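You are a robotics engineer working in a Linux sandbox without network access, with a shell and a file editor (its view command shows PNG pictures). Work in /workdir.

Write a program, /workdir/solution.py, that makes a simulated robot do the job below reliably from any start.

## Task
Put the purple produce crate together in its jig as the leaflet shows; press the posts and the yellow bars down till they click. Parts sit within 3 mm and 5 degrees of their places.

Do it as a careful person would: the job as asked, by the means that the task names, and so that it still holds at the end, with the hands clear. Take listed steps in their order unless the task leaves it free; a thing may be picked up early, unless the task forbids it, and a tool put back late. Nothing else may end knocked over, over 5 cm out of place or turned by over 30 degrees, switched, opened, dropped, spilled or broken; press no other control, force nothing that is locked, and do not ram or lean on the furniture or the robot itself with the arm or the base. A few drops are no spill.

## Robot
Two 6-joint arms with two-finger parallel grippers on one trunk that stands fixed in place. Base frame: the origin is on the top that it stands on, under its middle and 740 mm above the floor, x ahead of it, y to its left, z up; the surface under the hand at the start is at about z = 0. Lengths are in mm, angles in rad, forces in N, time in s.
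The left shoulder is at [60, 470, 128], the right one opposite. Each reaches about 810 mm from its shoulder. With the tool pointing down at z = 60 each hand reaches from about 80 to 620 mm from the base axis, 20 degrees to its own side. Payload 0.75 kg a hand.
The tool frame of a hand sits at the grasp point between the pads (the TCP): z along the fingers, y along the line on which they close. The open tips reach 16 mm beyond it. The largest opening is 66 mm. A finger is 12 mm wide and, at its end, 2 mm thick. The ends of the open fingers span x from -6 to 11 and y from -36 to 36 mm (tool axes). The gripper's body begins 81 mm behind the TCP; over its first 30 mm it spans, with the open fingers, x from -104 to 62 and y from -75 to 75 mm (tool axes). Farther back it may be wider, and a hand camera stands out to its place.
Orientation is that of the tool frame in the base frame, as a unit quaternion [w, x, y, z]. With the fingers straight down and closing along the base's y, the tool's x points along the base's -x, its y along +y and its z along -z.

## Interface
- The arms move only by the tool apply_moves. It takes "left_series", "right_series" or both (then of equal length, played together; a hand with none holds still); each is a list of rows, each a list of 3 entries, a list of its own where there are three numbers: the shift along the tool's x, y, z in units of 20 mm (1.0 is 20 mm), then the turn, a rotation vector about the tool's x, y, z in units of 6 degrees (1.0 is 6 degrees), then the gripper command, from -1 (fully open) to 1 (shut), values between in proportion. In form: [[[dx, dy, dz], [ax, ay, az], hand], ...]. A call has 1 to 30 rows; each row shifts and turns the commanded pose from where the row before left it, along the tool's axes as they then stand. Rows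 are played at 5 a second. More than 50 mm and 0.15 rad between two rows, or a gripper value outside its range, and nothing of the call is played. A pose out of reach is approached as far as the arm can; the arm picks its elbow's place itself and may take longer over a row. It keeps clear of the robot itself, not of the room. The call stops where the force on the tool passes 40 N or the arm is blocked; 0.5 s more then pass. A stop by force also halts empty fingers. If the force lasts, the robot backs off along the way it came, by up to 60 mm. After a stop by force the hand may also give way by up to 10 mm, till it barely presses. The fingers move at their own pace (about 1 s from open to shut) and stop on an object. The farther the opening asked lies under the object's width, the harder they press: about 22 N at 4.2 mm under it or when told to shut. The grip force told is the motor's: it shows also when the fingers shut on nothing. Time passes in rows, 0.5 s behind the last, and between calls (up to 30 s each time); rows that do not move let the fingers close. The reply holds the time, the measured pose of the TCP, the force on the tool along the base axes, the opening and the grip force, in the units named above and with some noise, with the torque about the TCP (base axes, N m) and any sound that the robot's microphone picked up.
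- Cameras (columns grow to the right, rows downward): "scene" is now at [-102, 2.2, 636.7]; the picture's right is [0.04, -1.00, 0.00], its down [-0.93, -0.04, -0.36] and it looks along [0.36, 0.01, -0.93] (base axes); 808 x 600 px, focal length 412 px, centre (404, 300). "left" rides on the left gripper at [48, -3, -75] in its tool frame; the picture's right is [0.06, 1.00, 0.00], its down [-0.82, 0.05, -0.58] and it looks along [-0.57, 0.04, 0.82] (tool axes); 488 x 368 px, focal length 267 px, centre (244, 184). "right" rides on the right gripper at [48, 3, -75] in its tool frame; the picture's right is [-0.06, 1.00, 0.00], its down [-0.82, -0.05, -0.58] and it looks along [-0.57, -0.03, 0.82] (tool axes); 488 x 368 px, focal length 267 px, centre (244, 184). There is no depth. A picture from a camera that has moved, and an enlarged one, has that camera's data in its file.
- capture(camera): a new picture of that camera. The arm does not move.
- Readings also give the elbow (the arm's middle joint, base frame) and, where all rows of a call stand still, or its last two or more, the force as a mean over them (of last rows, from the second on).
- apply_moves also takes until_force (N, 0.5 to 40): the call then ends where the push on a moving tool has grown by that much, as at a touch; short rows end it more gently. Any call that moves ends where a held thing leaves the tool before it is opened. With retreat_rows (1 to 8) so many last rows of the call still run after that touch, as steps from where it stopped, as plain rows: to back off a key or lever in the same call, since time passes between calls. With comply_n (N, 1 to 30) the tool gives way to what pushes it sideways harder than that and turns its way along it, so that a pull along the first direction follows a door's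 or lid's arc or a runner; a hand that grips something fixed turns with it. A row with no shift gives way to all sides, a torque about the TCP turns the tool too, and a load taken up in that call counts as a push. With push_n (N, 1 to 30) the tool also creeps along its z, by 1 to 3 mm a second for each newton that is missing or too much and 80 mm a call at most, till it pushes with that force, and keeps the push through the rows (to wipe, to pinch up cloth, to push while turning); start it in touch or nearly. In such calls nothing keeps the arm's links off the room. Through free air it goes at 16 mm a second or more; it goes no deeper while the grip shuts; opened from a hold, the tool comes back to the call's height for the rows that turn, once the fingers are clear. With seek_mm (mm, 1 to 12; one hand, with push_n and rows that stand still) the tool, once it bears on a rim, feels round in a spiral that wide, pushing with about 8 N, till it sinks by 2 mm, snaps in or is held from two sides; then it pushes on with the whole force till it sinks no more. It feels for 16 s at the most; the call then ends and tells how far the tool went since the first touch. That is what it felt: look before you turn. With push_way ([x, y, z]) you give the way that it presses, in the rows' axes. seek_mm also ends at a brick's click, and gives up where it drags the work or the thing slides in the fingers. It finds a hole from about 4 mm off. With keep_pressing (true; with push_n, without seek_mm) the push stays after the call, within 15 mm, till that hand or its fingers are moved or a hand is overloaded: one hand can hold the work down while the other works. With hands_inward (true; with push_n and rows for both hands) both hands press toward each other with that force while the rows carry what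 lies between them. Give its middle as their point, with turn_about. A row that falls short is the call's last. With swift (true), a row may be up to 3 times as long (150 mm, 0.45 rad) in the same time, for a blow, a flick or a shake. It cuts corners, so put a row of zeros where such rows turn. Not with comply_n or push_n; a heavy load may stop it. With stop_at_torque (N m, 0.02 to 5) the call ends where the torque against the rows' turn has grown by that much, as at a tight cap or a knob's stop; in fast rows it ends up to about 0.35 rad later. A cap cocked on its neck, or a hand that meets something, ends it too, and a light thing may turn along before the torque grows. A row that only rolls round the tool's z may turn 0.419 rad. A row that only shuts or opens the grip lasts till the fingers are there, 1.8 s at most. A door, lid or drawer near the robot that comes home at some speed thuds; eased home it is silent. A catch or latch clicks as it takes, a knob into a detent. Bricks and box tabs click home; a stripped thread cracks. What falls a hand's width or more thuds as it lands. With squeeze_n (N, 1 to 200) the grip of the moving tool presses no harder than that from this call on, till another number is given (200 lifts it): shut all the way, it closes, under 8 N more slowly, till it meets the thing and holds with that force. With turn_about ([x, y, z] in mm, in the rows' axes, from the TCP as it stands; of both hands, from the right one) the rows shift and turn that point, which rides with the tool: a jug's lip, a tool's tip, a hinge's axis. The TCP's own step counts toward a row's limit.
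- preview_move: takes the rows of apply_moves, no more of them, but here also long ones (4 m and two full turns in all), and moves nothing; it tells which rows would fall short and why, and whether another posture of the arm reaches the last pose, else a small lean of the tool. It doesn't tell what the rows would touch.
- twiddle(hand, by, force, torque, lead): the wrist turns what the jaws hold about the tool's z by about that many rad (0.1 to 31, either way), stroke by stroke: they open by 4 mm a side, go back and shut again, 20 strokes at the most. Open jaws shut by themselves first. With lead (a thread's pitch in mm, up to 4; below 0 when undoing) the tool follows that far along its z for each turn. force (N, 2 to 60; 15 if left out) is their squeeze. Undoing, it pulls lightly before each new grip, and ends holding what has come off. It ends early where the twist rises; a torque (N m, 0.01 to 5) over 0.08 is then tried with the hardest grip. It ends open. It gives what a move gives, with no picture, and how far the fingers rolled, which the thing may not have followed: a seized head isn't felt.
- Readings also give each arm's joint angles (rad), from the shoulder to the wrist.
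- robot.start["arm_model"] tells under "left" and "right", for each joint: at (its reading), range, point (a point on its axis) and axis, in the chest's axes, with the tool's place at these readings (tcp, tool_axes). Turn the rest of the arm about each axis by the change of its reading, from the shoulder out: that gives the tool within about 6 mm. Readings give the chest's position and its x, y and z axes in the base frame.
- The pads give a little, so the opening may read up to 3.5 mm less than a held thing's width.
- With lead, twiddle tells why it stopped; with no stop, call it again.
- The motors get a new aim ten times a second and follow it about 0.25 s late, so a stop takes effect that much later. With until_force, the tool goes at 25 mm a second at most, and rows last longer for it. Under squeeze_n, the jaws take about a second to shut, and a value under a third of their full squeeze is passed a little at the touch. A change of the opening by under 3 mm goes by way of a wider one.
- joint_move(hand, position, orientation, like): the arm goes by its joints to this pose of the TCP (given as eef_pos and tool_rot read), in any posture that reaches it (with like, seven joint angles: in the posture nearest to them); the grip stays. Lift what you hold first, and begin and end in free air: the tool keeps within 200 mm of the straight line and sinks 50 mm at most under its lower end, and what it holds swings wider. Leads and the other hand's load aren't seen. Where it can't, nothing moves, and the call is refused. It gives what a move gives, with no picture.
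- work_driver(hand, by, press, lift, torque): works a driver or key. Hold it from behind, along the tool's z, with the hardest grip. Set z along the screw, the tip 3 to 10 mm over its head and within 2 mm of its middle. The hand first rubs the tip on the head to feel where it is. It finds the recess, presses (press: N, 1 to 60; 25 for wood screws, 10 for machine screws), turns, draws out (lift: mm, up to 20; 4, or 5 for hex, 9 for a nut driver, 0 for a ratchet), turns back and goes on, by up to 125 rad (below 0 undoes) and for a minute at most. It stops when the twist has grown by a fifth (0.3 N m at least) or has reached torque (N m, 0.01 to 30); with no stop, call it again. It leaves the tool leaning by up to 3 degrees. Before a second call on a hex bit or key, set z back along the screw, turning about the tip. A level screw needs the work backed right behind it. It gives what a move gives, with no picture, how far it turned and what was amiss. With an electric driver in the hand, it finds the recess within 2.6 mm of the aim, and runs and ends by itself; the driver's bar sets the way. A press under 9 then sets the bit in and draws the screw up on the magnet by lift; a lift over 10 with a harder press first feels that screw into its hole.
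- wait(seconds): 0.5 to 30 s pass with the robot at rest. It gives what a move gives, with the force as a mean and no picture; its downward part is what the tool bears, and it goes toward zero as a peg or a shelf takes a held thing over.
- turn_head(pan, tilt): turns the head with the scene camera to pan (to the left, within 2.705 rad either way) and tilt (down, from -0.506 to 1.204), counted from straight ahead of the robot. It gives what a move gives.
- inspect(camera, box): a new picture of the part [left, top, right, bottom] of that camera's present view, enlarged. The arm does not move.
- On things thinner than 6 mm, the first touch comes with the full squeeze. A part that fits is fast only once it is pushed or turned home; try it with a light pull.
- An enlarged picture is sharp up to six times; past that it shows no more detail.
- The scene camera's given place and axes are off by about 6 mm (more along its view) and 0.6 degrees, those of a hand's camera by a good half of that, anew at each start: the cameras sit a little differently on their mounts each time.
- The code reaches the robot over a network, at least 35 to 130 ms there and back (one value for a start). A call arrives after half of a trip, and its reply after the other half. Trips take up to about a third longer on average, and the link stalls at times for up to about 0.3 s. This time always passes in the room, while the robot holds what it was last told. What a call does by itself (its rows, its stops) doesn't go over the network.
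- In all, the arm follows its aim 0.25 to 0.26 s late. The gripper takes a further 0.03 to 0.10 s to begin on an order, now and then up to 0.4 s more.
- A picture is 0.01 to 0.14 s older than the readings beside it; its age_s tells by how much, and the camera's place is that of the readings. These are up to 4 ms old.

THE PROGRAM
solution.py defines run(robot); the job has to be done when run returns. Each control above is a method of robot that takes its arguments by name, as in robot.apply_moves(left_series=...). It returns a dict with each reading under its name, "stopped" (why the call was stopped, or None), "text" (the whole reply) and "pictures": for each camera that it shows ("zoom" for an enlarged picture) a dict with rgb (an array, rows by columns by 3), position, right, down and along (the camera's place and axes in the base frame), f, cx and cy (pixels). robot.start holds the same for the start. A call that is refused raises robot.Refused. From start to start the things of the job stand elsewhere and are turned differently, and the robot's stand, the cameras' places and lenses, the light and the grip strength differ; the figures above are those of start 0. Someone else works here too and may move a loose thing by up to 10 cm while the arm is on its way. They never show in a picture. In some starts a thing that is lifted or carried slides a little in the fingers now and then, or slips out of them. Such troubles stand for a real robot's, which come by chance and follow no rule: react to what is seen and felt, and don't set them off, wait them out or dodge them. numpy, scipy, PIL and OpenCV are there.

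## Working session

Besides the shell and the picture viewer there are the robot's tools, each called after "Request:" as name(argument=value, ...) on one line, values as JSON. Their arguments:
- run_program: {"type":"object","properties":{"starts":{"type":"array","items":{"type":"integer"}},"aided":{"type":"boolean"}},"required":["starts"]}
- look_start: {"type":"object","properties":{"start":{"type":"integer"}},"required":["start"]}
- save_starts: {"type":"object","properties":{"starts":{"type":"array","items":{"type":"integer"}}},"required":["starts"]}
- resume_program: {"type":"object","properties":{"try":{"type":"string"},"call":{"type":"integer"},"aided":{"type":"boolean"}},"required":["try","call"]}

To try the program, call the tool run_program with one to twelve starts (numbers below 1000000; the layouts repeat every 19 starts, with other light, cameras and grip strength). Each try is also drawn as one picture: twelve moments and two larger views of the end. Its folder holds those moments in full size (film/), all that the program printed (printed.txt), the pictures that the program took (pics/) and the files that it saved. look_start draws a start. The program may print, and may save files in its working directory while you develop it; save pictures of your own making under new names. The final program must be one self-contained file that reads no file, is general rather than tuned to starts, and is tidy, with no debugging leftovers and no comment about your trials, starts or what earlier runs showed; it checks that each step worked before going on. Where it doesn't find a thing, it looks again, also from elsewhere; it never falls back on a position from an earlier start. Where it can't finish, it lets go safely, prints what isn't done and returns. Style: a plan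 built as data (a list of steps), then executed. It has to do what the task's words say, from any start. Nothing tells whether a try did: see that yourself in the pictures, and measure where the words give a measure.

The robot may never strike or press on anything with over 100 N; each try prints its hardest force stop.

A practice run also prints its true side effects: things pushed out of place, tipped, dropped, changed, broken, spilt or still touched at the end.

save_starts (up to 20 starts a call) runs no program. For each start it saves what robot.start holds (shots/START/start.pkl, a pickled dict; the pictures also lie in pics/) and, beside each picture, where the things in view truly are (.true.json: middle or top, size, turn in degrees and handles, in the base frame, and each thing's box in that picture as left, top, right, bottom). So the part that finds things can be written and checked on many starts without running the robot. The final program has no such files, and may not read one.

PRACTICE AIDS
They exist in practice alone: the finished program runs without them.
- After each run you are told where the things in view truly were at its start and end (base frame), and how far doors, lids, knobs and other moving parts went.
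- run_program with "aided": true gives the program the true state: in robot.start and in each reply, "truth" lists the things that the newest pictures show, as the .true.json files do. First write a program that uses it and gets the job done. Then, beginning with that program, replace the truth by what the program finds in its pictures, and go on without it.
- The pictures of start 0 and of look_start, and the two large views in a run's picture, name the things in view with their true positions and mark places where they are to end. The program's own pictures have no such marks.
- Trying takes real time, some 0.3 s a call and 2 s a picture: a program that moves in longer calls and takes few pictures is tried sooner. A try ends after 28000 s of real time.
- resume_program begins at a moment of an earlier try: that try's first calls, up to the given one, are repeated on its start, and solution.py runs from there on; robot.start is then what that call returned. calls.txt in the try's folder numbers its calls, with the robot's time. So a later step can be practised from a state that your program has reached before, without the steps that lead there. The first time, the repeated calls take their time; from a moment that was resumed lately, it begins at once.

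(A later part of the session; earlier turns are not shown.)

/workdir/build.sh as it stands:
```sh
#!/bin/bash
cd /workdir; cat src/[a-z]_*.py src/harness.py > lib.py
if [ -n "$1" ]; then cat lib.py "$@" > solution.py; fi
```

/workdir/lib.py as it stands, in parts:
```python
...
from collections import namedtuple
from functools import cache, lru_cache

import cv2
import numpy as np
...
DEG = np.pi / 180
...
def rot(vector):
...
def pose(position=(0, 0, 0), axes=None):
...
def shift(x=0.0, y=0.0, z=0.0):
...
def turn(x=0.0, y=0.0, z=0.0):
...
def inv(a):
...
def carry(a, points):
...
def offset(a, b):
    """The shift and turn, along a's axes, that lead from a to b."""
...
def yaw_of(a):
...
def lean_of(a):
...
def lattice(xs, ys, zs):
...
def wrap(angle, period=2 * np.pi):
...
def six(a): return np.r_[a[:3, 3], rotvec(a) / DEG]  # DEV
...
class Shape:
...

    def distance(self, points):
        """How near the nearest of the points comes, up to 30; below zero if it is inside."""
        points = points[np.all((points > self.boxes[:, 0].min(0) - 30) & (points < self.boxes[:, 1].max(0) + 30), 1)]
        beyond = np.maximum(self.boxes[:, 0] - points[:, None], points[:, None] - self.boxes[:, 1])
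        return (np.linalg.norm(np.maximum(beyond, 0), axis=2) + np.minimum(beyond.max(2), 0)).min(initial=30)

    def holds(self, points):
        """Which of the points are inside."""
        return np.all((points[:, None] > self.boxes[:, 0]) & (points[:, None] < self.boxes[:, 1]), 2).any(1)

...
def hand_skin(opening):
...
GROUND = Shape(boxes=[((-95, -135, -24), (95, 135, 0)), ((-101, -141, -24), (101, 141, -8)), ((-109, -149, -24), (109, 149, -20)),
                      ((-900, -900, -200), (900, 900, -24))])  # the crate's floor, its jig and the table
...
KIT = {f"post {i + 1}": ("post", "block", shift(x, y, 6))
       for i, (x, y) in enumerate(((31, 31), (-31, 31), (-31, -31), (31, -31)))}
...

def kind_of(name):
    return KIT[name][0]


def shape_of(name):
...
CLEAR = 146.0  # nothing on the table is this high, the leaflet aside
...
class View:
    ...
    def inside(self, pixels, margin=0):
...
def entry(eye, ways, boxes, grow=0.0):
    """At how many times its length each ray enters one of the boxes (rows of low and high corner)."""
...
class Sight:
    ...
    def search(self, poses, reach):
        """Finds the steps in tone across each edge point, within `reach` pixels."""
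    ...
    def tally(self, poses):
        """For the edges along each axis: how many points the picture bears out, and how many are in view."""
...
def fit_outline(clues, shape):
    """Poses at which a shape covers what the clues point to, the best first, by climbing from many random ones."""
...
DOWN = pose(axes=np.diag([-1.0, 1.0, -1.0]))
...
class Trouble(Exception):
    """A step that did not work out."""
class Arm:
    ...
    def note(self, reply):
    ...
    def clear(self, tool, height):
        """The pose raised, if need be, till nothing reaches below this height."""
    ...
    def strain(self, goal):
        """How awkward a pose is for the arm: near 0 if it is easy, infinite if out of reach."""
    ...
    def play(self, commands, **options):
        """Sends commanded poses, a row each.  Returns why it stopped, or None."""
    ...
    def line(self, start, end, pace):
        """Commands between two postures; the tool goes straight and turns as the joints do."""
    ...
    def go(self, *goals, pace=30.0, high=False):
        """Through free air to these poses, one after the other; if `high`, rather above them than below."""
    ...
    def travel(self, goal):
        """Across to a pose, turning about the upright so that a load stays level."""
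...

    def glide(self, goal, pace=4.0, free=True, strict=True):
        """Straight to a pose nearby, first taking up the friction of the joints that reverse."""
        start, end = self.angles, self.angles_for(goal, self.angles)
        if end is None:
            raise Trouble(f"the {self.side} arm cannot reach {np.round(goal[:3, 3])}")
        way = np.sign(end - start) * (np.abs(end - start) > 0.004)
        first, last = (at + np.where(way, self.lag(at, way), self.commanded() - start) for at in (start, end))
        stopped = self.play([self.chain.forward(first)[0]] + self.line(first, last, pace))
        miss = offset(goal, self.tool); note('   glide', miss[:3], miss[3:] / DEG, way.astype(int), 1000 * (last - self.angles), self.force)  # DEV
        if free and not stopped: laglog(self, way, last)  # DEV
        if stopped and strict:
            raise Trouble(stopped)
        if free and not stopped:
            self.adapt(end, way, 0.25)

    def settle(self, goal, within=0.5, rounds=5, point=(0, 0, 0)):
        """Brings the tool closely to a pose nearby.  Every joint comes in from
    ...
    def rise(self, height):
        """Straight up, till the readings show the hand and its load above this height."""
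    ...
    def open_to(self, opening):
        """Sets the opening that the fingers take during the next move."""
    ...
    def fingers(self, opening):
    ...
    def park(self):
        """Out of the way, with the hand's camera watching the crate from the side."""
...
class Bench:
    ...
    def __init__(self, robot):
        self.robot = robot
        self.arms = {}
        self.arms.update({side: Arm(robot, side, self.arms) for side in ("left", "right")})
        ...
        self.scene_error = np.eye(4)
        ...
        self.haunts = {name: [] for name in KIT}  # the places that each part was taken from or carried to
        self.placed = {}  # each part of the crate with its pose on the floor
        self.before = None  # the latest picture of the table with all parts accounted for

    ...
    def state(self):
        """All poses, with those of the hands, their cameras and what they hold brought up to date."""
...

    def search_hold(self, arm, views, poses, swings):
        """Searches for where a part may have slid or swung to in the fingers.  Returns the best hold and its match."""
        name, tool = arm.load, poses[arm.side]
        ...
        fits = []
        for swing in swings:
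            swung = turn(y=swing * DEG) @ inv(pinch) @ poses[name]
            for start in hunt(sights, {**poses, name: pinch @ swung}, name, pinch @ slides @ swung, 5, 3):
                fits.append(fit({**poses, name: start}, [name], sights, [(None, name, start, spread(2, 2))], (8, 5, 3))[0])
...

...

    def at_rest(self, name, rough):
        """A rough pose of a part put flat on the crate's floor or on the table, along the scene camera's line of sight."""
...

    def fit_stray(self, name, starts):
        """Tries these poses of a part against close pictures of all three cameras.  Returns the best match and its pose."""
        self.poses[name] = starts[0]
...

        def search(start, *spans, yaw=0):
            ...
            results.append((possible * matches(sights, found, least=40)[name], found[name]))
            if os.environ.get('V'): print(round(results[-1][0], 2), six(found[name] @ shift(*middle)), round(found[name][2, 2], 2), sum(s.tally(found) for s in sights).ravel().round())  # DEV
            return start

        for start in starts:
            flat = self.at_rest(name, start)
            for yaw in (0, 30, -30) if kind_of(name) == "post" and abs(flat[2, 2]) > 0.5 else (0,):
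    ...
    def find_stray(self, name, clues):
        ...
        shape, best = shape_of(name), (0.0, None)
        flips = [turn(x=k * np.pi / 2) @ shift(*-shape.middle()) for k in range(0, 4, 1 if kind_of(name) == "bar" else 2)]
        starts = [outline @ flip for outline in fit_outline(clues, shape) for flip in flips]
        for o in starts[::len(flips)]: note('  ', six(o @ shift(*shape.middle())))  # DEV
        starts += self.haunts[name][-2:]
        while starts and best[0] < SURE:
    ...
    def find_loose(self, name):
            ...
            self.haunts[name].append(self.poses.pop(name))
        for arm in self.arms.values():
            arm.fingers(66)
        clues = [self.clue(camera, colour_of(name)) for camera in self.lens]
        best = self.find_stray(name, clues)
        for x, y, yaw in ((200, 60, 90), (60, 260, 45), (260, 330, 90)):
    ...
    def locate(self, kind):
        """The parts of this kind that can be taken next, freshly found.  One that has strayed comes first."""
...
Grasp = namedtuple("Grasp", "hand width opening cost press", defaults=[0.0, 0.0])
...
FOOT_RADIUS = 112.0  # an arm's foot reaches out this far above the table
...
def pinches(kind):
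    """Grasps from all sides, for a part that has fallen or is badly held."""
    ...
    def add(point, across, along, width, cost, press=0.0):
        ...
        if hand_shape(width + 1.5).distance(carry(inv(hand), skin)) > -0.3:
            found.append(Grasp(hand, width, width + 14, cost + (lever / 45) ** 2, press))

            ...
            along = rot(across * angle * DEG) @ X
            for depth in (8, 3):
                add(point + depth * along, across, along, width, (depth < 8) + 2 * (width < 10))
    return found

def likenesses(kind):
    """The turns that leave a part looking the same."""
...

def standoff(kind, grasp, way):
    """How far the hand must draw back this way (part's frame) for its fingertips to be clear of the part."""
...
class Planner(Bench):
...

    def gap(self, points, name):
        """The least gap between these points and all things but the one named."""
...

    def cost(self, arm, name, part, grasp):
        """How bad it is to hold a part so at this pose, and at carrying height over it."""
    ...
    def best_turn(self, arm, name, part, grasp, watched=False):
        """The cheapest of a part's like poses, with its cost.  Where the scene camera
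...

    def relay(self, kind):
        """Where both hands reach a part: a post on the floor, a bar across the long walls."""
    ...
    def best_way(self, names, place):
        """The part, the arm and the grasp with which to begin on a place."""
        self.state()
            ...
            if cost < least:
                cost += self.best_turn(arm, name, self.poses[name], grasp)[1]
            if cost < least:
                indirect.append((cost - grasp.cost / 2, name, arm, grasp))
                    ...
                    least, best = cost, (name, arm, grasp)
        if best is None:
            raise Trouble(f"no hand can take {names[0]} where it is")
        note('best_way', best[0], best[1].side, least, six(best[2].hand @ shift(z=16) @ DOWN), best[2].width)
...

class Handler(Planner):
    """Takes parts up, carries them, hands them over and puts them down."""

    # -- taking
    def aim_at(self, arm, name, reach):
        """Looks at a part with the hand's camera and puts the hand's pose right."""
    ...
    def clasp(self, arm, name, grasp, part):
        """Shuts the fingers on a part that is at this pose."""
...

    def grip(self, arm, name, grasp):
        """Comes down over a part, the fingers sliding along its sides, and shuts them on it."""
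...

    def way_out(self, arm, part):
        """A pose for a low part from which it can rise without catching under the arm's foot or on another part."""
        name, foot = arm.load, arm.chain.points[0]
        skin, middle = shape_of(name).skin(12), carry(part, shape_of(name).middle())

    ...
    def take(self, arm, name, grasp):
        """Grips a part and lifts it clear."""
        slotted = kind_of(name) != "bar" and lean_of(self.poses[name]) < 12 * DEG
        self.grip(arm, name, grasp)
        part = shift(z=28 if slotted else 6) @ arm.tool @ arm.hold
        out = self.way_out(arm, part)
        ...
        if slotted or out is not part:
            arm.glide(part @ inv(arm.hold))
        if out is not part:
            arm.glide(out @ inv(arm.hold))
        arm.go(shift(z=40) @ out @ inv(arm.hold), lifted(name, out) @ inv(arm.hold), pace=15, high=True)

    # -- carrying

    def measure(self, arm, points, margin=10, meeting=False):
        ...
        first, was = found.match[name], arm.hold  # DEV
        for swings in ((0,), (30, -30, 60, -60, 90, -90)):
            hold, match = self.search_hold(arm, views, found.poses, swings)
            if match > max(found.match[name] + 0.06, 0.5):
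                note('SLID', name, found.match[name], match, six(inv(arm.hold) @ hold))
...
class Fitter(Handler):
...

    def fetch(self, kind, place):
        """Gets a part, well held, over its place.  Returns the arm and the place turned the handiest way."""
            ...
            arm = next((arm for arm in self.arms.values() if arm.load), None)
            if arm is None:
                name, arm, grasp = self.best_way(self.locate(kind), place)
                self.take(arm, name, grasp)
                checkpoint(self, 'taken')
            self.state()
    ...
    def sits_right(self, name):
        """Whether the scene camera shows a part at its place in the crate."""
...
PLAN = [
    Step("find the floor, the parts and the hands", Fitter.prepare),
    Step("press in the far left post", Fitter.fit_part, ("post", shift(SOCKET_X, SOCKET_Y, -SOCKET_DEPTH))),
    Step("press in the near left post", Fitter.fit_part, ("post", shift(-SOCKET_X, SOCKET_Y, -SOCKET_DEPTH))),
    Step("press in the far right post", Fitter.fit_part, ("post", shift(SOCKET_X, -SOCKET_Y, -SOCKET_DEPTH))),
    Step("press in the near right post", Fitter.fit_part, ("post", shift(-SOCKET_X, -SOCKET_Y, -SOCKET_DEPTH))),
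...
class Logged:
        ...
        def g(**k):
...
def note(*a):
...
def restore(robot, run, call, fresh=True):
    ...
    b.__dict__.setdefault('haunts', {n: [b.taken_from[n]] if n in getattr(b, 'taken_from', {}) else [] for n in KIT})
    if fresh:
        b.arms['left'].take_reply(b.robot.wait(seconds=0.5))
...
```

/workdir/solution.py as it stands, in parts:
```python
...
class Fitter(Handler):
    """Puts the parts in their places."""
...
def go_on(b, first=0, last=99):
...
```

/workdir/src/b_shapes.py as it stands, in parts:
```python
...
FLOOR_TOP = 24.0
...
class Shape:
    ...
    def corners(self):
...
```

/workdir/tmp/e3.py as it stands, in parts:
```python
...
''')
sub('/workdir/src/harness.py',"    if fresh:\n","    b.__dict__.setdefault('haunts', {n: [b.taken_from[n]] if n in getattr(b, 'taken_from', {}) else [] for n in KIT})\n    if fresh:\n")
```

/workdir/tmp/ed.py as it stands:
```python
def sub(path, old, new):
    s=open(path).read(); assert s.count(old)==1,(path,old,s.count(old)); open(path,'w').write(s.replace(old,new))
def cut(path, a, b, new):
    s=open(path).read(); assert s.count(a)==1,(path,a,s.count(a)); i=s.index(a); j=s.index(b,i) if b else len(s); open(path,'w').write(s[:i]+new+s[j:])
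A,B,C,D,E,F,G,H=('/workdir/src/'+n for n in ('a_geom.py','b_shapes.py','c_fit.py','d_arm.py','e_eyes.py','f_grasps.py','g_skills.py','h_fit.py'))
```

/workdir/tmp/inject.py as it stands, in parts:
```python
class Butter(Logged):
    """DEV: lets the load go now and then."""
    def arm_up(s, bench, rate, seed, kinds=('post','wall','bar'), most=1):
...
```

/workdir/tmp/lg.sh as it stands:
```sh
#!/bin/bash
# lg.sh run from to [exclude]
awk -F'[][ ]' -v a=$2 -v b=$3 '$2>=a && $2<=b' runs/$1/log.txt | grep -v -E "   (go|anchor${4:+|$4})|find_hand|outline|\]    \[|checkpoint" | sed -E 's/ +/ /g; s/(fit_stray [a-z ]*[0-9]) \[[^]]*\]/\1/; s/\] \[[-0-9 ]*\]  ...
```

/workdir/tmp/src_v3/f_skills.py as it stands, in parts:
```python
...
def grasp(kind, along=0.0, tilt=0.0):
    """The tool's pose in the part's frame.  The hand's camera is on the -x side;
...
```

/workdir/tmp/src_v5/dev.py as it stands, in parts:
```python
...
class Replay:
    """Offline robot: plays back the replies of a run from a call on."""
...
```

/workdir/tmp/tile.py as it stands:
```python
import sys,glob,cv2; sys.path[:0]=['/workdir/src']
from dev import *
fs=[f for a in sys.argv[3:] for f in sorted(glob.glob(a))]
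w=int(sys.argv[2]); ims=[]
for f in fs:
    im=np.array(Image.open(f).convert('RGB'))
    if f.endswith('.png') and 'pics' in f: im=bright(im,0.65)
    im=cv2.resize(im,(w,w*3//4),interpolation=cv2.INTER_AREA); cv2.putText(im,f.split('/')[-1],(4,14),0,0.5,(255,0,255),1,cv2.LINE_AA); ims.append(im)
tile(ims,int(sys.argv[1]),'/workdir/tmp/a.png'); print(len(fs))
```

```bash
cd /workdir; python3 - <<'E'
import re,glob,numpy as np
for d in sorted(glob.glob('runs/02[27]_*')):
    L=open(d+'/log.txt').read().split('\n'); out=[]; ins=[]
    for i,l in enumerate(L):
        m=re.search(r'   glide \[([^]]*)\]',l)
        if m:
            v=np.array(m.group(1).split(),float); n=np.linalg.norm(v)
            nxt=' '.join(L[i+1:i+3])
            if n>4.5 and not re.search('dipped|wall down|bar on|bar pressed|set down',L[i+1]): out.append((l.split()[0][1:],round(n,1)))
    print(d,out)
    print('   ',[re.sub(r' +',' ',l)[re.sub(r' +',' ',l).index('{'):].split('}')[0][1:].replace("'",'') for l in L if ' inspect ' in l][-10:])
E
```

```text
runs/022_start0 [('83', np.float64(7.9)), ('142', np.float64(4.8)), ('174', np.float64(9.1)), ('204', np.float64(4.8)), ('331', np.float64(30.1)), ('455', np.float64(11.1)), ('468', np.float64(5.7)), ('474', np.float64(10.7)), ('487', np.float64(4.7)), ('493', np.float64(10.8))]
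    ['post 2: 0.86, floor: 0.92', 'post 3: 0.81, floor: 0.91', 'post 1: 0.84, floor: 0.94', 'post 4: 0.8, floor: 0.92', 'long wall 1: 0.83, floor: 0.88', 'long wall 2: 0.94, floor: 0.92', 'short wall 1: 0.87, floor: 0.86']
runs/022_start1 [('82', np.float64(7.5)), ('165', np.float64(9.7)), ('226', np.float64(4.7)), ('256', np.float64(8.2)), ('283', np.float64(6.2))]
    ['post 3: 0.85, floor: 0.87', 'post 2: 0.75, floor: 0.86', 'post 4: 0.84, floor: 0.88', 'post 1: 0.76, floor: 0.88', 'long wall 2: 0.8, floor: 0.83', 'long wall 1: 0.91, floor: 0.85']
runs/022_start11 [('109', np.float64(9.2)), ('198', np.float64(8.2)), ('401', np.float64(5.1))]
    ['post 2: 0.87, floor: 0.9', 'post 1: 0.78, floor: 0.87', 'post 3: 0.83, floor: 0.92', 'post 4: 0.82, floor: 0.92', 'long wall 1: 0.81, floor: 0.86', 'long wall 2: 0.92, floor: 0.91', 'short wall 1: 0.9, floor: 0.82', 'short wall 2: 0.86, floor: 0.74', 'bar 2: 0.86, floor: 0.88', 'bar 1: 0.89, floor: 0.81']
runs/022_start16 [('84', np.float64(8.2)), ('235', np.float64(8.4)), ('263', np.float64(4.8))]
    ['post 3: 0.87, floor: 0.88', 'post 2: 0.8, floor: 0.84', 'post 1: 0.86, floor: 0.91', 'post 4: 0.81, floor: 0.83', 'long wall 1: 0.81, floor: 0.85', 'long wall 2: 0.93, floor: 0.86', 'short wall 1: 0.9, floor: 0.77', 'short wall 2: 0.79, floor: 0.77', 'bar 1: 0.88, floor: 0.83', 'bar 2: 0.9, floor: 0.83']
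runs/022_start18 [('88', np.float64(8.5)), ('177', np.float64(7.3))]
    ['post 3: 0.86, floor: 0.84', 'post 4: 0.79, floor: 0.78', 'post 2: 0.79, floor: 0.87', 'post 1: 0.79, floor: 0.84', 'long wall 1: 0.81, floor: 0.83', 'long wall 2: 0.91, floor: 0.88', 'short wall 1: 0.94, floor: 0.84', 'short wall 2: 0.67, floor: 0.89', 'bar 2: 0.86, floor: 0.85', 'bar 1: 0.89, floor: 0.91']
runs/022_start4 [('87', np.float64(8.6)), ('217', np.float64(5.3)), ('246', np.float64(7.9)), ('275', np.float64(5.2))]
    ['post 4: 0.85, floor: 0.93', 'post 1: 0.75, floor: 0.89', 'post 3: 0.82, floor: 0.93', 'post 2: 0.78, floor: 0.91', 'long wall 1: 0.81, floor: 0.82', 'long wall 2: 0.91, floor: 0.86', 'short wall 1: 0.87, floor: 0.67', 'short wall 2: 0.88, floor: 0.59', 'bar 1: 0.85, floor: 0.76', 'bar 2: 0.86, floor: 0.7']
runs/027_start2 [('97', np.float64(11.5)), ('98', np.float64(45.9)), ('109', np.float64(8.1)), ('110', np.float64(43.0)), ('121', np.float64(10.9)), ('122', np.float64(45.8)), ('133', np.float64(9.9)), ('134', np.float64(43.5)), ('145', np.float64(11.8)), ('146', np.float64(47.6)), ('157', np.float64(11.4)), ('158', np.float64(47.1)), ('169', np.float64(10.6)), ('170', np.float64(44.7))]
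    []
runs/027_start3 [('82', np.float64(8.0)), ('136', np.float64(5.5)), ('192', np.float64(8.8)), ('249', np.float64(7.4))]
    ['post 1: 0.94, floor: 0.88', 'post 4: 0.91, floor: 0.75', 'post 3: 0.93, floor: 0.87', 'post 2: 0.93, floor: 0.81', 'long wall 1: 0.77, floor: 0.9', 'long wall 2: 0.94, floor: 0.89', 'short wall 1: 0.4, floor: 0.76', 'short wall 2: 0.55, floor: 0.74', 'bar 1: 0.85, floor: 0.85', 'bar 2: 0.87, floor: 0.82']
runs/027_start5 [('87', np.float64(8.1)), ('141', np.float64(5.2)), ('174', np.float64(8.4)), ('202', np.float64(5.1))]
    ['post 3: 0.99, floor: 0.79', 'post 2: 0.93, floor: 0.72', 'post 4: 0.95, floor: 0.76', 'post 1: 0.92, floor: 0.75', 'long wall 1: 0.82, floor: 0.89', 'long wall 2: 0.93, floor: 0.88', 'short wall 1: 0.78, floor: 0.68', 'short wall 2: 0.58, floor: 0.61', 'bar 1: 0.88, floor: 0.75', 'bar 2: 0.87, floor: 0.78']
runs/027_start6 [('87', np.float64(7.9)), ('143', np.float64(5.3)), ('175', np.float64(8.6)), ('204', np.float64(6.3))]
    ['post 4: 1.0, floor: 0.82', 'post 1: 0.97, floor: 0.76', 'post 3: 0.95, floor: 0.79', 'post 2: 0.94, floor: 0.69', 'long wall 1: 0.89, floor: 0.86', 'long wall 2: 0.94, floor: 0.93', 'short wall 1: 0.86, floor: 0.84', 'short wall 2: 0.89, floor: 0.74', 'bar 1: 0.85, floor: 0.91', 'bar 2: 0.87, floor: 0.87']
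runs/027_start7 [('84', np.float64(9.1)), ('140', np.float64(5.6)), ('171', np.float64(8.0)), ('201', np.float64(5.4))]
    ['post 4: 0.99, floor: 0.79', 'post 3: 0.89, floor: 0.64', 'post 1: 0.66, floor: 0.88', 'post 2: 0.91, floor: 0.66', 'long wall 1: 0.79, floor: 0.85', 'long wall 2: 0.92, floor: 0.87', 'short wall 1: 0.0, floor: 0.72', 'short wall 2: 0.64, floor: 0.61', 'bar 2: 0.83, floor: 0.68', 'bar 1: 0.87, floor: 0.74']
runs/027_start8 [('101', np.float64(8.0)), ('156', np.float64(4.8)), ('172', np.float64(6.4)), ('202', np.float64(8.5)), ('229', np.float64(6.2)), ('457', np.float64(15.7)), ('458', np.float64(21.4)), ('488', np.float64(10.4)), ('506', np.float64(5.3)), ('650', np.float64(5.5))]
    ['post 4: 0.88, floor: 0.94', 'post 1: 0.77, floor: 0.93', 'post 2: 0.84, floor: 0.9', 'post 3: 0.79, floor: 0.91', 'long wall 1: 0.83, floor: 0.85', 'long wall 2: 0.93, floor: 0.9', 'short wall 1: 0.86, floor: 0.82', 'short wall 2: 0.86, floor: 0.52']
```

```bash
cd /workdir; tmp/lg.sh 027_start7 78 86; tmp/lg.sh 027_start7 168 172; ls runs/027_start7/show | tail -12 | tr '\n' ' '; python3 tmp/tile.py 3 520 $(ls runs/027_start7/show/*inspect* | tail -4 | head -2) $(ls runs/027_start3/show/*inspect* | tail -4 | head -1)
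```

```text
[79 132s] measure post 4 [0.81, 0.81, 0.81, 0.81] hold [-1.05 -0.02 -0.29 -0.02 0.77 0.03] tool [-0.33 -0.34 0.14 -0.07 -0.1 -0.04]
[80 136s] INJECTED post 4 4 7
[81 136s] settle [-0.01 -0.68 0.65] [-0.01 -0.24 0.03] F[ 1. -1.4 3.6]
[82 151s] said the left tool went since the first touch: [1.0, 2.6, -14.7] | heard: snap | stopped in row 3 (left hand): it sank and bears again, or is held fro
[82 151s] seated [ 3.27 -0.39 3.45 -1.41 -1.51 -0.57] snap 
[84 154s] glide [-3.87 -2.03 -7.98] [ 1.05 -0.66 -0.32] F[-0.1 -0.2 -3.7]
[168 291s] settle [0.03 0.46 0.84] [-0.32 -0.19 0.21] F[ 0.8 -0.4 1.7]
[169 293s] said the right tool went since the first touch: [0.9, 0.1, -0.8] | heard: snap | stopped in row 3 (right hand): it sank and bears again, or is held f
[169 293s] seated [ 0.7 0.39 0.17 0.24 -0.13 -0.16] snap 
[171 296s] glide [-1.32 2.56 -7.51] [-1.34 -0.88 0.17] F[ 0.2 -0.1 -3.9]
0582_inspect0.jpg 0583_inspect0.jpg 0586_inspect0.jpg 0587_inspect0.jpg 0588_inspect0.jpg 0589_inspect0.jpg 0590_inspect0.jpg 0591_inspect0.jpg 0592_inspect0.jpg 0593_inspect0.jpg 0594_inspect0.jpg 0595_inspect0.jpg 3
```

View /workdir/tmp/a.png

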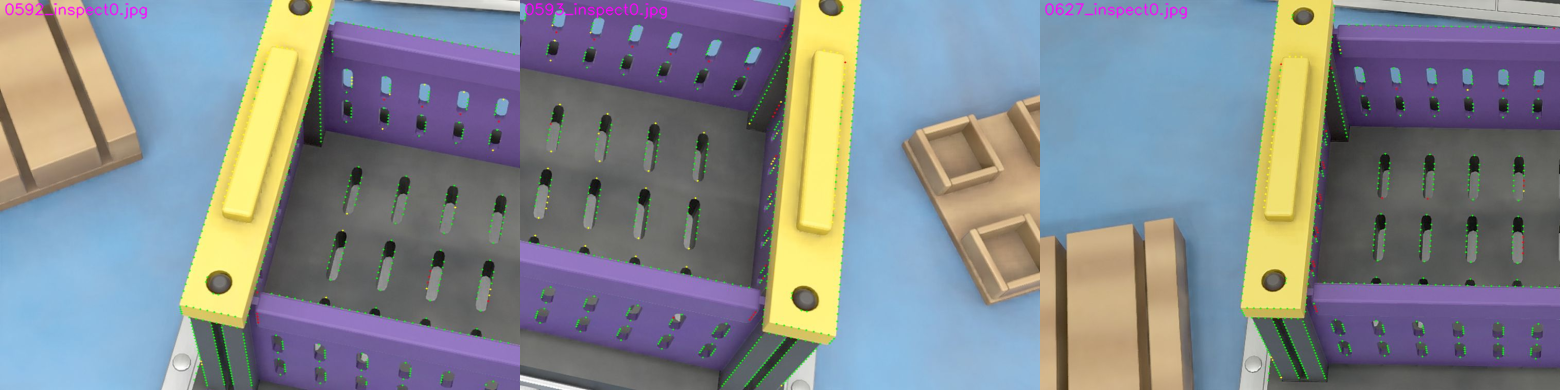

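```bash
cd /workdir; python3 - <<'E'
import sys; sys.path.insert(0,'tmp')
from ed import *
sub(E,"            if os.environ.get('V'): print(round(results[-1][0], 2), six(found[name] @ shift(*middle)), round(found[name][2, 2], 2), sum(s.tally(found) for s in sights).ravel().round())  # DEV\n","")
# shapes: distances of all near points
cut(B,"    def distance(self, points):","    def holds",'''    def distances(self, points):
        """How far those points are that come within 30 mm; below zero if they are inside."""
        points = points[np.all((points > self.boxes[:, 0].min(0) - 30) & (points < self.boxes[:, 1].max(0) + 30), 1)]
        beyond = np.maximum(self.boxes[:, 0] - points[:, None], points[:, None] - self.boxes[:, 1])
        return (np.linalg.norm(np.maximum(beyond, 0), axis=2) + np.minimum(beyond.max(2), 0)).min(1, initial=30)

    def distance(self, points):
        return self.distances(points).min(initial=30)

''')
sub(B,"def kind_of(name):",'''def flips(name):
    """The turns about a part's middle that leave its outline nearly as it is."""
    middle, step = shape_of(name).middle(), 1 if kind_of(name) == "bar" else 2
    return [pose(middle) @ turn(x=k * np.pi / 2) @ pose(-middle) for k in range(0, 4, step)]


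def kind_of(name):''')
sub(E,"""        flips = [turn(x=k * np.pi / 2) @ shift(*-shape.middle()) for k in range(0, 4, 1 if kind_of(name) == "bar" else 2)]
        starts = [outline @ flip for outline in fit_outline(clues, shape) for flip in flips]
        for o in starts[::len(flips)]: note('  ', six(o @ shift(*shape.middle())))  # DEV
""","""        starts = [outline @ pose(-shape.middle()) @ flip for outline in fit_outline(clues, shape) for flip in flips(name)]
""")
sub(E,"        self.placed = {}  # each part","        self.failed = []  # poses of the tool at which taking a part did not work out\n        self.placed = {}  # each part")
# planner
cut(F,"    def gap(self, points, name):","    def cost(",'''    def gaps(self, points, name):
        """The gaps between these points and all things near them but the one named."""
        x, y, z = points.T
        gaps = [np.hypot(x + 0.157 * z, y) - np.where(z < 25, 45, 28),  # the camera's pole
                (345 + 0.72 * z - x) * 0.81 + 1000 * (z > 275)]  # the leaflet
        for arm in self.arms.values():
            foot = arm.chain.points[0]
            gaps.append(np.maximum(np.hypot(x - foot[0], y - foot[1]) - np.where(z < 105, FOOT_RADIUS, 50), z - 168))
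        gaps += [shape_of(other).distances(carry(inv(self.poses[other]), points))
                 for other in [*KIT, "block", "stand"] if other in self.poses and other != name]
        return np.concatenate(gaps)

    def gap(self, points, name):
        return min(self.gaps(points, name).min(), 30)

    def crowding(self, name, tool, opening):
        """How bad it is for an open hand to be at this pose.  Only the fingertips may come close to the ground."""
        skin = hand_skin(opening)
        points = carry(tool, skin)
        gaps = self.gaps(points, name)
        ground = GROUND.distance(carry(inv(self.poses["floor"]), points - np.clip((10 - skin[:, 2:]) / 8, 0, 12) * Z))
        return (max(12 - gaps.min(), 0) / 5) ** 2 + 3 * max(4 - gaps.min(), 0) + np.maximum(1 - gaps, 0).sum() + 4 * max(-ground, 0)

''')
sub(F,"    def relay(self, kind):",'''    def taking(self, arm, name, grasp):
        """The cost of taking a part by this grasp, and the turn of the part for which the grasp is meant.
        A post that lies askew may be gripped as if it lay square: it rolls over as the fingers shut."""
        part, kind, skews, options = self.poses[name], kind_of(name), [0.0], []
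        if kind == "post" and lean_of(part) > 45 * DEG:
            skew = wrap(np.arctan2(part[2, 1], part[2, 0]), np.pi / 2)
            skews += [skew] * int(abs(skew) > 8 * DEG)
        for like, skew in product(likenesses(kind), skews):
            turned = part @ like @ turn(z=skew)
            tool, cost = turned @ grasp.hand, self.cost(arm, name, turned, grasp) + abs(skew) / (8 * DEG)
            if cost < np.inf and lean_of(part) > 12 * DEG:
                cost += self.crowding(name, turned @ pose(35 * way_up(turned, grasp)) @ grasp.hand, grasp.opening) / 2
            cost += 20 * sum(np.linalg.norm(offset(tool, old) * (1, 1, 1, 60, 60, 60)) < 20 for old in self.failed)
            options.append((cost, like @ turn(z=skew)))
        return min(options, key=lambda option: option[0])

    def relay(self, kind):''')
sub(F,"                cost += self.best_turn(arm, name, self.poses[name], grasp)[1]\n","                cost += self.taking(arm, name, grasp)[0]\n")
sub(F,"def standoff(kind, grasp, way):",'''def way_up(part, grasp):
    """The way (part's frame) by which a hand comes to this grasp: along the part's sides, and as nearly from above as may be."""
    across = grasp.hand[:3, 1]
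    up = -grasp.hand[:3, 2] if grasp.press else part[2, :3] - across * (part[2, :3] @ across)
    return up / np.linalg.norm(up)


def standoff(kind, grasp, way):''')
sub(F,"""            for depth in (8, 3):
                add(point + depth * along, across, along, width, (depth < 8) + 2 * (width < 10))
""","""            for depth, cost in ((8, 0), (3, 1), (-3, 5))[:2 + (kind == "post")]:
                add(point + depth * along, across, along, width, cost + 2 * (width < 10))
""")
sub(F,"Grasp(hand, width, width + 14, cost","Grasp(hand, width, width + 14 + 3 * (kind == \"post\"), cost")
sub(A,"from functools import cache, lru_cache\n","from functools import cache, lru_cache\nfrom itertools import product\n")
# grip
cut(G,"    def grip(self, arm, name, grasp):","    def way_out",'''    def grip(self, arm, name, grasp, limit):
        """Comes down over a part, the fingers sliding along its sides, and shuts them on it."""
        like = self.taking(arm, name, grasp)[1]
        up = way_up(self.poses[name] @ like, grasp)
        hover, rest = standoff(kind_of(name), grasp, up), 2 * grasp.press

        def over(height):
            return self.poses[name] @ like @ pose(height * up) @ grasp.hand

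        arm.open_to(grasp.opening)
        arm.travel(arm.clear(over(hover), CLEAR + 19))
        arm.go(over(hover), pace=15)
        self.aim_at(arm, name, 18)
        self.failed.append(over(0))
        arm.glide(over(hover - 14), **limit)
        arm.glide(over(rest + 2), pace=6, **limit)
        self.aim_at(arm, name, 14)
        if np.linalg.norm(offset(over(rest), arm.tool)[:3]) > 1.8:
            arm.settle(over(rest), 1.2, 3)
        if grasp.press:
            arm.glide(over(-grasp.press), pace=2, free=False)
        self.clasp(arm, name, grasp, self.poses[name] @ like)
        self.failed.pop()
        self.stocked.discard(name)
        self.haunts[name].append(self.poses[name])

''')
sub(G,"skin, middle = shape_of(name).skin(12), carry(part, shape_of(name).middle())","skin, middle = shape_of(name).skin(4), carry(part, shape_of(name).middle())")
sub(G,"""        self.grip(arm, name, grasp)
""","""        limit = {} if name in self.stocked else {"until_force": GENTLE}
        self.grip(arm, name, grasp, limit)
""")
sub(G,"""            arm.glide(part @ inv(arm.hold))
        if out is not part:
            arm.glide(out @ inv(arm.hold))
""","""            arm.glide(part @ inv(arm.hold))
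        if out is not part:
            arm.glide(out @ inv(arm.hold), strict=False, **limit)
""")
sub(G,"""

class Handler(Planner):""","""
GENTLE = 16.0  # the force, in N, at which a hand stops beside a part that has strayed


class Handler(Planner):""")
sub(G,"""        for swings in ((0,), (30, -30, 60, -60, 90, -90)):
            hold, match = self.search_hold(arm, views, found.poses, swings)
""","""        for swings, turns in (([0], [np.eye(4)]), ((30, -30, 60, -60, 90, -90), [np.eye(4)]), ([0], flips(name)[1:])):
            hold, match = self.search_hold(arm, views, found.poses, swings, turns)
""")
sub(E,'''    def search_hold(self, arm, views, poses, swings):
        """Searches for where a part may have slid or swung to in the fingers.  Returns the best hold and its match."""''','''    def search_hold(self, arm, views, poses, swings, turns):
        """Searches for where a part may have slid or swung to in the fingers, or if it is
        the other way up by one of these turns.  Returns the best hold and its match."""''')
sub(E,"""        for swing in swings:
            swung = turn(y=swing * DEG) @ inv(pinch) @ poses[name]
""","""        for swing, flip in product(swings, turns):
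            swung = turn(y=swing * DEG) @ inv(pinch) @ poses[name] @ flip
""")
sub(D,"def glide(self, goal, pace=4.0, free=True, strict=True):","def glide(self, goal, pace=4.0, free=True, strict=True, **options):")
sub(D,"self.line(first, last, pace))\n        miss","self.line(first, last, pace), **options)\n        miss")
sub(H,"""        for arm in self.arms.values():
            arm.park()
        amiss = [name for name in self.placed if not self.sits_right(name)]
""","""        \"\"\"Looks at all parts once more, but for the short walls, which the bars now hide and hold down.\"\"\"
        for arm in self.arms.values():
            arm.park()
        amiss = [name for name in self.placed if kind_of(name) != "short wall" and not self.sits_right(name)]
""")
sub('/workdir/src/harness.py',"    if fresh:","    b.__dict__.setdefault('failed', [])\n    if fresh:")
E
./build.sh; cat > tmp/t33.py <<'E'
import sys,time; sys.path[:0]=['/workdir','/workdir/src']
import lib, dev
from lib import *
run,ck,name,step=sys.argv[1],int(sys.argv[2]),sys.argv[3],int(sys.argv[4])
r=dev.Replay(run,ck); b=restore(r,run,ck,False)
if len(sys.argv)>5:
    v=np.array(sys.argv[5].split(),float); b.poses[name]=pose(v[:3],rot(v[3:]*DEG))@pose(-shape_of(name).middle())
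print(six(b.poses[name]))
t=time.time(); n,arm,g=b.best_way([name],PLAN[step].arguments[1]); print(time.time()-t)
c,like=b.taking(arm,name,g); tool=b.poses[name]@like@g.hand
print(c,six(like),'tip',six(tool@shift(z=16)@DOWN),'gap',b.gap(carry(tool,hand_skin(g.opening)),name),'crowd',b.crowding(name,tool,g.opening),'strain',arm.strain(tool))
E
python3 tmp/t33.py 027_start2 104 'post 2' 1;  grep -n checkpoint runs/027_start8/log.txt | sed -n '20,40p' | grep -E '\[4[3-7]'; python3 tmp/t33.py 027_start8 445 'short wall 2' 8 '202.75 -76.41 60.95 130.09 45.84 18.09';  python3 tmp/t33.py 027_start8 467 'short wall 2' 8 '203.33 -61.4 26.95 78. 47.35 49.21'
```

```text
[ 322.89  136.54   16.08  -16.98 -107.76 -100.78]
[104 0s] best_way post 2 left 18.88 [ -2.9    0.    32.78   0.   105.     0.  ] 24
45.18132543563843
4.400234064598675 [ 0.    0.    0.    0.    0.   58.48] tip [315.18 168.4   13.19  10.01  12.72 -75.93] gap 8.639058360770633 crowd 0.4518371480922313 strain 0.008511475117123277
474:[445 786s] == checkpoint draw the hands back
497:[467 841s] == checkpoint draw the hands back
[182.58 -51.18  95.09 130.09  45.84  18.09]
[445 0s] best_way short wall 2 left 61.55 [-25.37   0.    12.12   0.   135.     0.  ] 4
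10.790062427520752
51.32926875471324 [0. 0. 0. 0. 0. 0.] tip [ 168.    -73.57   86.34  -36.63  -72.51 -140.81] gap -1.5356944734877942 crowd 29.347088876354864 strain 4.919555300348923
[161.72 -39.64  24.97  78.    47.35  49.21]
[467 0s] best_way short wall 2 right 49.07 [-46.5   2.   85.  -90.   -0.   -0. ] 18
8.863832235336304
24.210244014285962 [0. 0. 0. 0. 0. 0.] tip [ 215.35 -120.15   30.66   -2.25   -1.2    62.38] gap -0.9220416818900787 crowd 23.522515731995973 strain 0.0005963601467591137
```

```bash
cd /workdir; python3 - <<'E'
import sys; sys.path.insert(0,'tmp')
from ed import *
cut(E,"    def at_rest(self, name, rough):","    def fit_stray",'''    def at_rest(self, name, rough, eye, faces=(0, 1, 2)):
        """A part put flat on the crate's floor or on the table, with one of these
        axes upright, so that from this eye its middle is seen where it was."""
        shape = shape_of(name)
        up = max((sign * rough[:3, axis] for axis in faces for sign in (1, -1)), key=lambda axis: axis[2])
        flat = turn(*np.cross(up, Z) / np.sinc(np.arccos(min(up[2], 1)) / np.pi)) @ pose(axes=rough[:3, :3]) @ shift(*-shape.middle())
        height, ray = -carry(flat, shape.corners())[:, 2].min(), carry(rough, shape.middle()) - eye
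        on_floor, on_table = (eye + ray * (ground + height - eye[2]) / ray[2] for ground in (FLOOR_TOP, 0))
        return pose(on_floor if self.over_floor(on_floor) else on_table) @ flat

    def over_floor(self, point):
        return np.all(np.abs(carry(inv(self.poses["floor"]), point)[:2]) < (95, 135))

''')
sub(E,"flat = self.at_rest(name, start)","flat = self.at_rest(name, start, poses[\"scene\"][:3, 3])")
sub(F,'''        """The part, the arm and the grasp with which to begin on a place."""''','''        """The part, the arm and the grasp with which to begin on a place, or None."""''')
cut(F,"        if best is None:\n            raise Trouble(f\"no hand can take",None,'''        if best: note('best_way', best[0], best[1].side, least, self.taking(best[1], best[0], best[2])[0], six(best[2].hand @ shift(z=16) @ DOWN), best[2].width)  # DEV
        return best

    def roomiest(self, name):
        """Where a hemmed-in part had better lie, flat on the same ground, for a hand to get at it.
        Returns some shifts of its middle, each with its cost and the part's pose."""
        shape, kind = shape_of(name), kind_of(name)
        middle, skin = carry(self.poses[name], shape.middle()), shape.skin(5)
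        flat = self.at_rest(name, self.poses[name], middle + 1000 * Z, {"post": (0, 1), "bar": (1, 2)}.get(kind, [1]))
        holds = [(grasp, flat @ like @ grasp.hand) for grasp in pinches(kind) for like in likenesses(kind)]
        holds = sorted([hold for hold in holds if lean_of(hold[1] @ DOWN) < 5 * DEG], key=lambda hold: hold[0].cost)[:12]
        options = []
        for way in lattice(range(-72, 73, 9), range(-72, 73, 9), [0]):
            points = carry(pose(way) @ flat, skin)
            if (self.over_floor(middle + way) == self.over_floor(middle) and self.gap(points, name) > 0.5
                    and GROUND.distance(carry(inv(self.poses["floor"]), points)) > -0.5):
                cost = min(grasp.cost + self.crowding(name, pose(way) @ tool, grasp.opening) for grasp, tool in holds)
                options.append((cost + np.linalg.norm(way) / 12, way, pose(way) @ flat))
        return sorted(options, key=lambda option: option[0])[:12]

    def best_drag(self, name, least):
        """How to drag a hemmed-in part, if that costs less than `least`: the arm, the pose
        at which its shut fingertips touch the part, the shift and the part's pose after it."""
        part, shape, best = self.poses[name], shape_of(name), None
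        eye = carry(part, shape.middle()) + 1000 * Z
        asides = lattice(range(-36, 37, 9), range(-36, 37, 9), [0])
        rays = asides - 1000 * Z
        hits = [entry(carry(inv(part), eye), (rays + edge) @ part[:3, :3], shape.boxes) for edge in (0 * X, 6 * X, -6 * X, 6 * Y, -6 * Y)]
        spots = [(np.linalg.norm(aside) / 12, eye + ray * hit) for aside, ray, hit, last in zip(asides, rays, np.min(hits, 0), np.max(hits, 0)) if last < 2]
        options = [(cost + lever, way, after, spot) for cost, way, after in self.roomiest(name) for lever, spot in spots]
        for cost, way, after, spot in sorted(options, key=lambda option: option[0])[:150]:
            for yaw, arm in product(range(0, 360, 45), self.arms.values()) if cost < least else ():
                tool = pose(spot) @ turn(z=yaw_of(self.poses["floor"]) + yaw * DEG) @ DOWN @ shift(z=-16)
                sunk = (carry(after, shape.corners())[:, 2].max() - spot[2]) * Z
                total = cost + arm.strain(tool)
                for share in (0, 1, 0.5):
                    total += self.crowding(name, pose(share * (way + np.minimum(sunk, 0))) @ tool, 0) / 2 if total < least else 0
                if total < least:
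                    least, best = total, (arm, tool, way, after)
        if best: note('best_drag', best[0].side, least, six(best[1] @ shift(z=16) @ DOWN), best[2])  # DEV
        return best
''')
sub(G,"    # -- carrying\n",'''    def drag(self, name, arm, touch, way, after):
        """Draws a part along the ground with the shut fingertips pressed lightly on it."""
        arm.open_to(0)
        arm.travel(arm.clear(touch, CLEAR + 19))
        arm.go(shift(z=55) @ touch, pace=15)
        self.aim_at(arm, name, 18)
        self.haunts[name] += [self.poses.pop(name), after]
        arm.glide(shift(z=2) @ touch, pace=6, until_force=GENTLE)
        steps = np.r_[0, 0, 0, np.linspace(0, 1, int(np.linalg.norm(way) / 4) + 2)]
        arm.play([pose(share * way * (1 + 5 / max(np.linalg.norm(way), 5))) @ arm.command for share in steps], push_n=6)
        note('dragged', six(inv(pose(way) @ touch) @ arm.tool), arm.force)
        arm.command, arm.adrift = arm.read, True
        arm.rise(CLEAR + 24)
        arm.park()

    # -- carrying
''')
sub(H,"""            if arm is None:
                name, arm, grasp = self.best_way(self.locate(kind), place)
                self.take(arm, name, grasp)
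""","""            if arm is None:
                name, arm, grasp = self.make_room(kind, place)
                self.take(arm, name, grasp)
""")
sub(H,"    def fetch(self, kind, place):",'''    def make_room(self, kind, place):
        """Finds the part, the arm and the grasp to begin with, after dragging a hemmed-in part out a few times if that helps."""
        for drags in range(4):
            names = self.locate(kind)
            best = self.best_way(names, place)
            cost = self.taking(best[1], best[0], best[2])[0] if best else 100
            plan = self.best_drag(names[0], cost - 4) if names[0] not in self.stocked and cost > 16 and drags < 3 else None
            if plan is None:
                break
            self.drag(names[0], *plan)
        if best is None:
            raise Trouble(f"no hand can take {names[0]} where it is")
        return best

    def fetch(self, kind, place):''')
E
./build.sh; cat >> tmp/t33.py <<'E'
t=time.time(); o=b.roomiest(name); print(time.time()-t,[(round(c,1),w[:2]) for c,w,_ in o[:5]])
t=time.time(); p=b.best_drag(name,100); print(time.time()-t)
E
python3 tmp/t33.py 027_start8 445 'short wall 2' 8 '202.75 -76.41 60.95 130.09 45.84 18.09';  python3 tmp/t33.py 027_start8 467 'short wall 2' 8 '203.33 -61.4 26.95 78. 47.35 49.21'
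```

```text
[182.58 -51.18  95.09 130.09  45.84  18.09]
[445 0s] best_way short wall 2 left 61.55 51.33 [-25.37   0.    12.12   0.   135.     0.  ] 4
10.871549129486084
51.32926875471324 [0. 0. 0. 0. 0. 0.] tip [ 168.    -73.57   86.34  -36.63  -72.51 -140.81] gap -1.5356944734877942 crowd 29.347088876354864 strain 4.919555300348923
0.3419058322906494 []
0.34381961822509766
[161.72 -39.64  24.97  78.    47.35  49.21]
[467 0s] best_way short wall 2 right 49.07 24.21 [-46.5   2.   85.  -90.   -0.   -0. ] 18
8.774227380752563
24.210244014285962 [0. 0. 0. 0. 0. 0.] tip [ 215.35 -120.15   30.66   -2.25   -1.2    62.38] gap -0.9220416818900787 crowd 23.522515731995973 strain 0.0005963601467591137
0.37363338470458984 [(np.float64(10.1), array([ -9., -72.]))]
[467 0s] best_drag right 17.56 [203.33 -61.4   29.17   0.     0.    45.19] [ -9. -72.   0.]
5.072059869766235
```

```bash
cd /workdir; cat > tmp/t34.py <<'E'
import sys,time; sys.path[:0]=['/workdir','/workdir/src']
import lib, dev
from lib import *
run,ck,name='027_start8',467,'short wall 2'
r=dev.Replay(run,ck); b=restore(r,run,ck,False); b.state()
v=np.array('203.33 -61.4 26.95 78. 47.35 49.21'.split(),float); b.poses[name]=pose(v[:3],rot(v[3:]*DEG))@pose(-shape_of(name).middle())
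print(six(b.poses['floor'])); shape=shape_of(name); middle=carry(b.poses[name],shape.middle())
flat=b.at_rest(name,b.poses[name],middle+1000*Z,[1]); print(six(flat), carry(inv(b.poses['floor'])@flat,shape.corners()))
for x in range(-27,28,9): print([round(float(b.gap(carry(shift(x,y)@flat,shape.skin(5)),name)),1) for y in range(-72,73,18)])
E
python3 tmp/t34.py
```

```text
[203.02  -4.38  24.     0.     0.01   0.19]
[161.68 -39.62  29.    80.18  48.55  48.55] [[ -73.4   -95.69    0.  ]
 [   9.75 -139.54    0.01]
 [ -73.4   -95.69   10.  ]
 [   9.75 -139.53   10.01]
 [  -9.5    25.49   -0.  ]
 [  73.65  -18.35    0.01]
 [  -9.5    25.49   10.  ]
 [  73.65  -18.35   10.01]]
[-4.3, -4.0, -4.6, -4.5, -4.4, -1.8, -1.8, -1.9, -1.9]
[-2.6, -4.3, -3.3, -4.8, -3.1, -1.6, -1.7, -1.8, -1.8]
[1.9, -3.3, -4.4, -3.2, -1.9, -1.5, -1.6, -1.6, -1.7]
[-1.3, -0.5, -3.6, -4.5, -0.6, -0.7, -0.8, -0.8, -0.9]
[-3.4, -1.5, -1.4, -1.3, -1.3, -1.2, -1.2, -1.2, -1.2]
[-4.7, -3.5, -1.9, -2.0, -2.0, -1.9, -1.8, -1.8, -1.7]
[-4.9, -4.6, -3.9, -1.9, -1.9, -2.0, -1.9, -1.9, -1.8]
```

```bash
cd /workdir; python3 - <<'E'
import sys; sys.path.insert(0,'tmp')
from ed import *
sub(F,"""        middle, skin = carry(self.poses[name], shape.middle()), shape.skin(5)
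""","""        middle, size = carry(self.poses[name], shape.middle()), np.ptp(shape.corners(), axis=0)
        core = shape.middle() + (shape.skin(4) - shape.middle()) * np.maximum(1 - 12 / size, 0.8)
""")
sub(F,"points = carry(pose(way) @ flat, skin)","points = carry(pose(way) @ flat, core)")
E
./build.sh; python3 tmp/t33.py 027_start8 445 'short wall 2' 8 '202.75 -76.41 60.95 130.09 45.84 18.09';  python3 tmp/t33.py 027_start8 467 'short wall 2' 8 '203.33 -61.4 26.95 78. 47.35 49.21'
```

```text
[182.58 -51.18  95.09 130.09  45.84  18.09]
[445 0s] best_way short wall 2 left 61.55 51.33 [-25.37   0.    12.12   0.   135.     0.  ] 4
11.164070129394531
51.32926875471324 [0. 0. 0. 0. 0. 0.] tip [ 168.    -73.57   86.34  -36.63  -72.51 -140.81] gap -1.5356944734877942 crowd 29.347088876354864 strain 4.919555300348923
0.5035901069641113 []
0.48981761932373047
[161.72 -39.64  24.97  78.    47.35  49.21]
[467 0s] best_way short wall 2 right 49.07 24.21 [-46.5   2.   85.  -90.   -0.   -0. ] 18
8.697235107421875
24.210244014285962 [0. 0. 0. 0. 0. 0.] tip [ 215.35 -120.15   30.66   -2.25   -1.2    62.38] gap -0.9220416818900787 crowd 23.522515731995973 strain 0.0005963601467591137
0.7965893745422363 [(np.float64(9.2), array([  0., -45.])), (np.float64(9.4), array([ -9., -63.])), (np.float64(9.9), array([  0., -54.])), (np.float64(10.1), array([  0., -72.])), (np.float64(10.1), array([ -9., -72.]))]
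[467 0s] best_drag right 12.63 [203.33 -34.44  28.59   0.     0.    90.19] [  0. -45.   0.]
9.165963888168335
```

```bash
cd /workdir; python3 - <<'E'
import sys; sys.path.insert(0,'tmp')
from ed import *
cut(F,"            if (self.over_floor(middle + way)","        return sorted(options, key=lambda option: option[0])[:12]",'''            cost = np.linalg.norm(way) / 12 + 0.4 * np.sum(self.gaps(points, name) < 0.5)
            if cost < 30 and self.over_floor(middle + way) == self.over_floor(middle) and GROUND.distance(carry(inv(self.poses["floor"]), points)) > -0.5:
                cost += min(grasp.cost + self.crowding(name, pose(way) @ tool, grasp.opening) for grasp, tool in holds)
                options.append((cost, way, pose(way) @ flat))
''')
sub(F,"        for way in lattice(range(-72, 73, 9), range(-72, 73, 9), [0]):\n","        for way in (way for way in lattice(range(-72, 73, 9), range(-72, 73, 9), [0]) if np.linalg.norm(way) > 15):\n")
E
./build.sh; python3 tmp/t33.py 027_start8 445 'short wall 2' 8 '202.75 -76.41 60.95 130.09 45.84 18.09' | tail -3
cat > tmp/stress2.py <<'E'
def run(robot):
    r=Butter(robot); b=Fitter(r); r.arm_up(b, 1/14, int(time.time()), kinds=('wall','bar'))
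    rate=r.rate; plain=r.apply_moves
    def apply_moves(**k):
        side=[n for n in k if n.endswith('_series')][0]; arm=b.arms[side[:-7]]
        r.rate=0
        if arm.load and len(k[side])>5:
            end=arm.command  # where this call ends
            at=carry(inv(b.poses['floor'])@end@arm.hold, shape_of(arm.load).middle())
            if at[2]>135 and abs(at[1])<150 and abs(at[0])<110: r.rate=rate*(0.35 if 'long' in arm.load else 1)
        return plain(**k)
    r.apply_moves=apply_moves
    go_on(b)
E
cat tmp/inject.py | head -3; python3 strip.py solution.py; wc -l solution.py; python3 -m pyflakes solution.py 2>&1 | head
```

```text
1.4855725765228271 [(np.float64(9.6), array([ 0., 18.])), (np.float64(11.1), array([ -9., -63.])), (np.float64(12.9), array([ 0., 63.])), (np.float64(13.0), array([ 0., 72.])), (np.float64(16.8), array([ 0., 27.]))]
[445 0s] best_drag right 9.61 [202.75 -76.41  68.76   0.     0.    90.19] [ 0. 18.  0.]
1.5372443199157715
class Butter(Logged):
    """DEV: lets the load go now and then."""
    def arm_up(s, bench, rate, seed, kinds=('post','wall','bar'), most=1):
2125 solution.py
python3.13: No module named pyflakes
```

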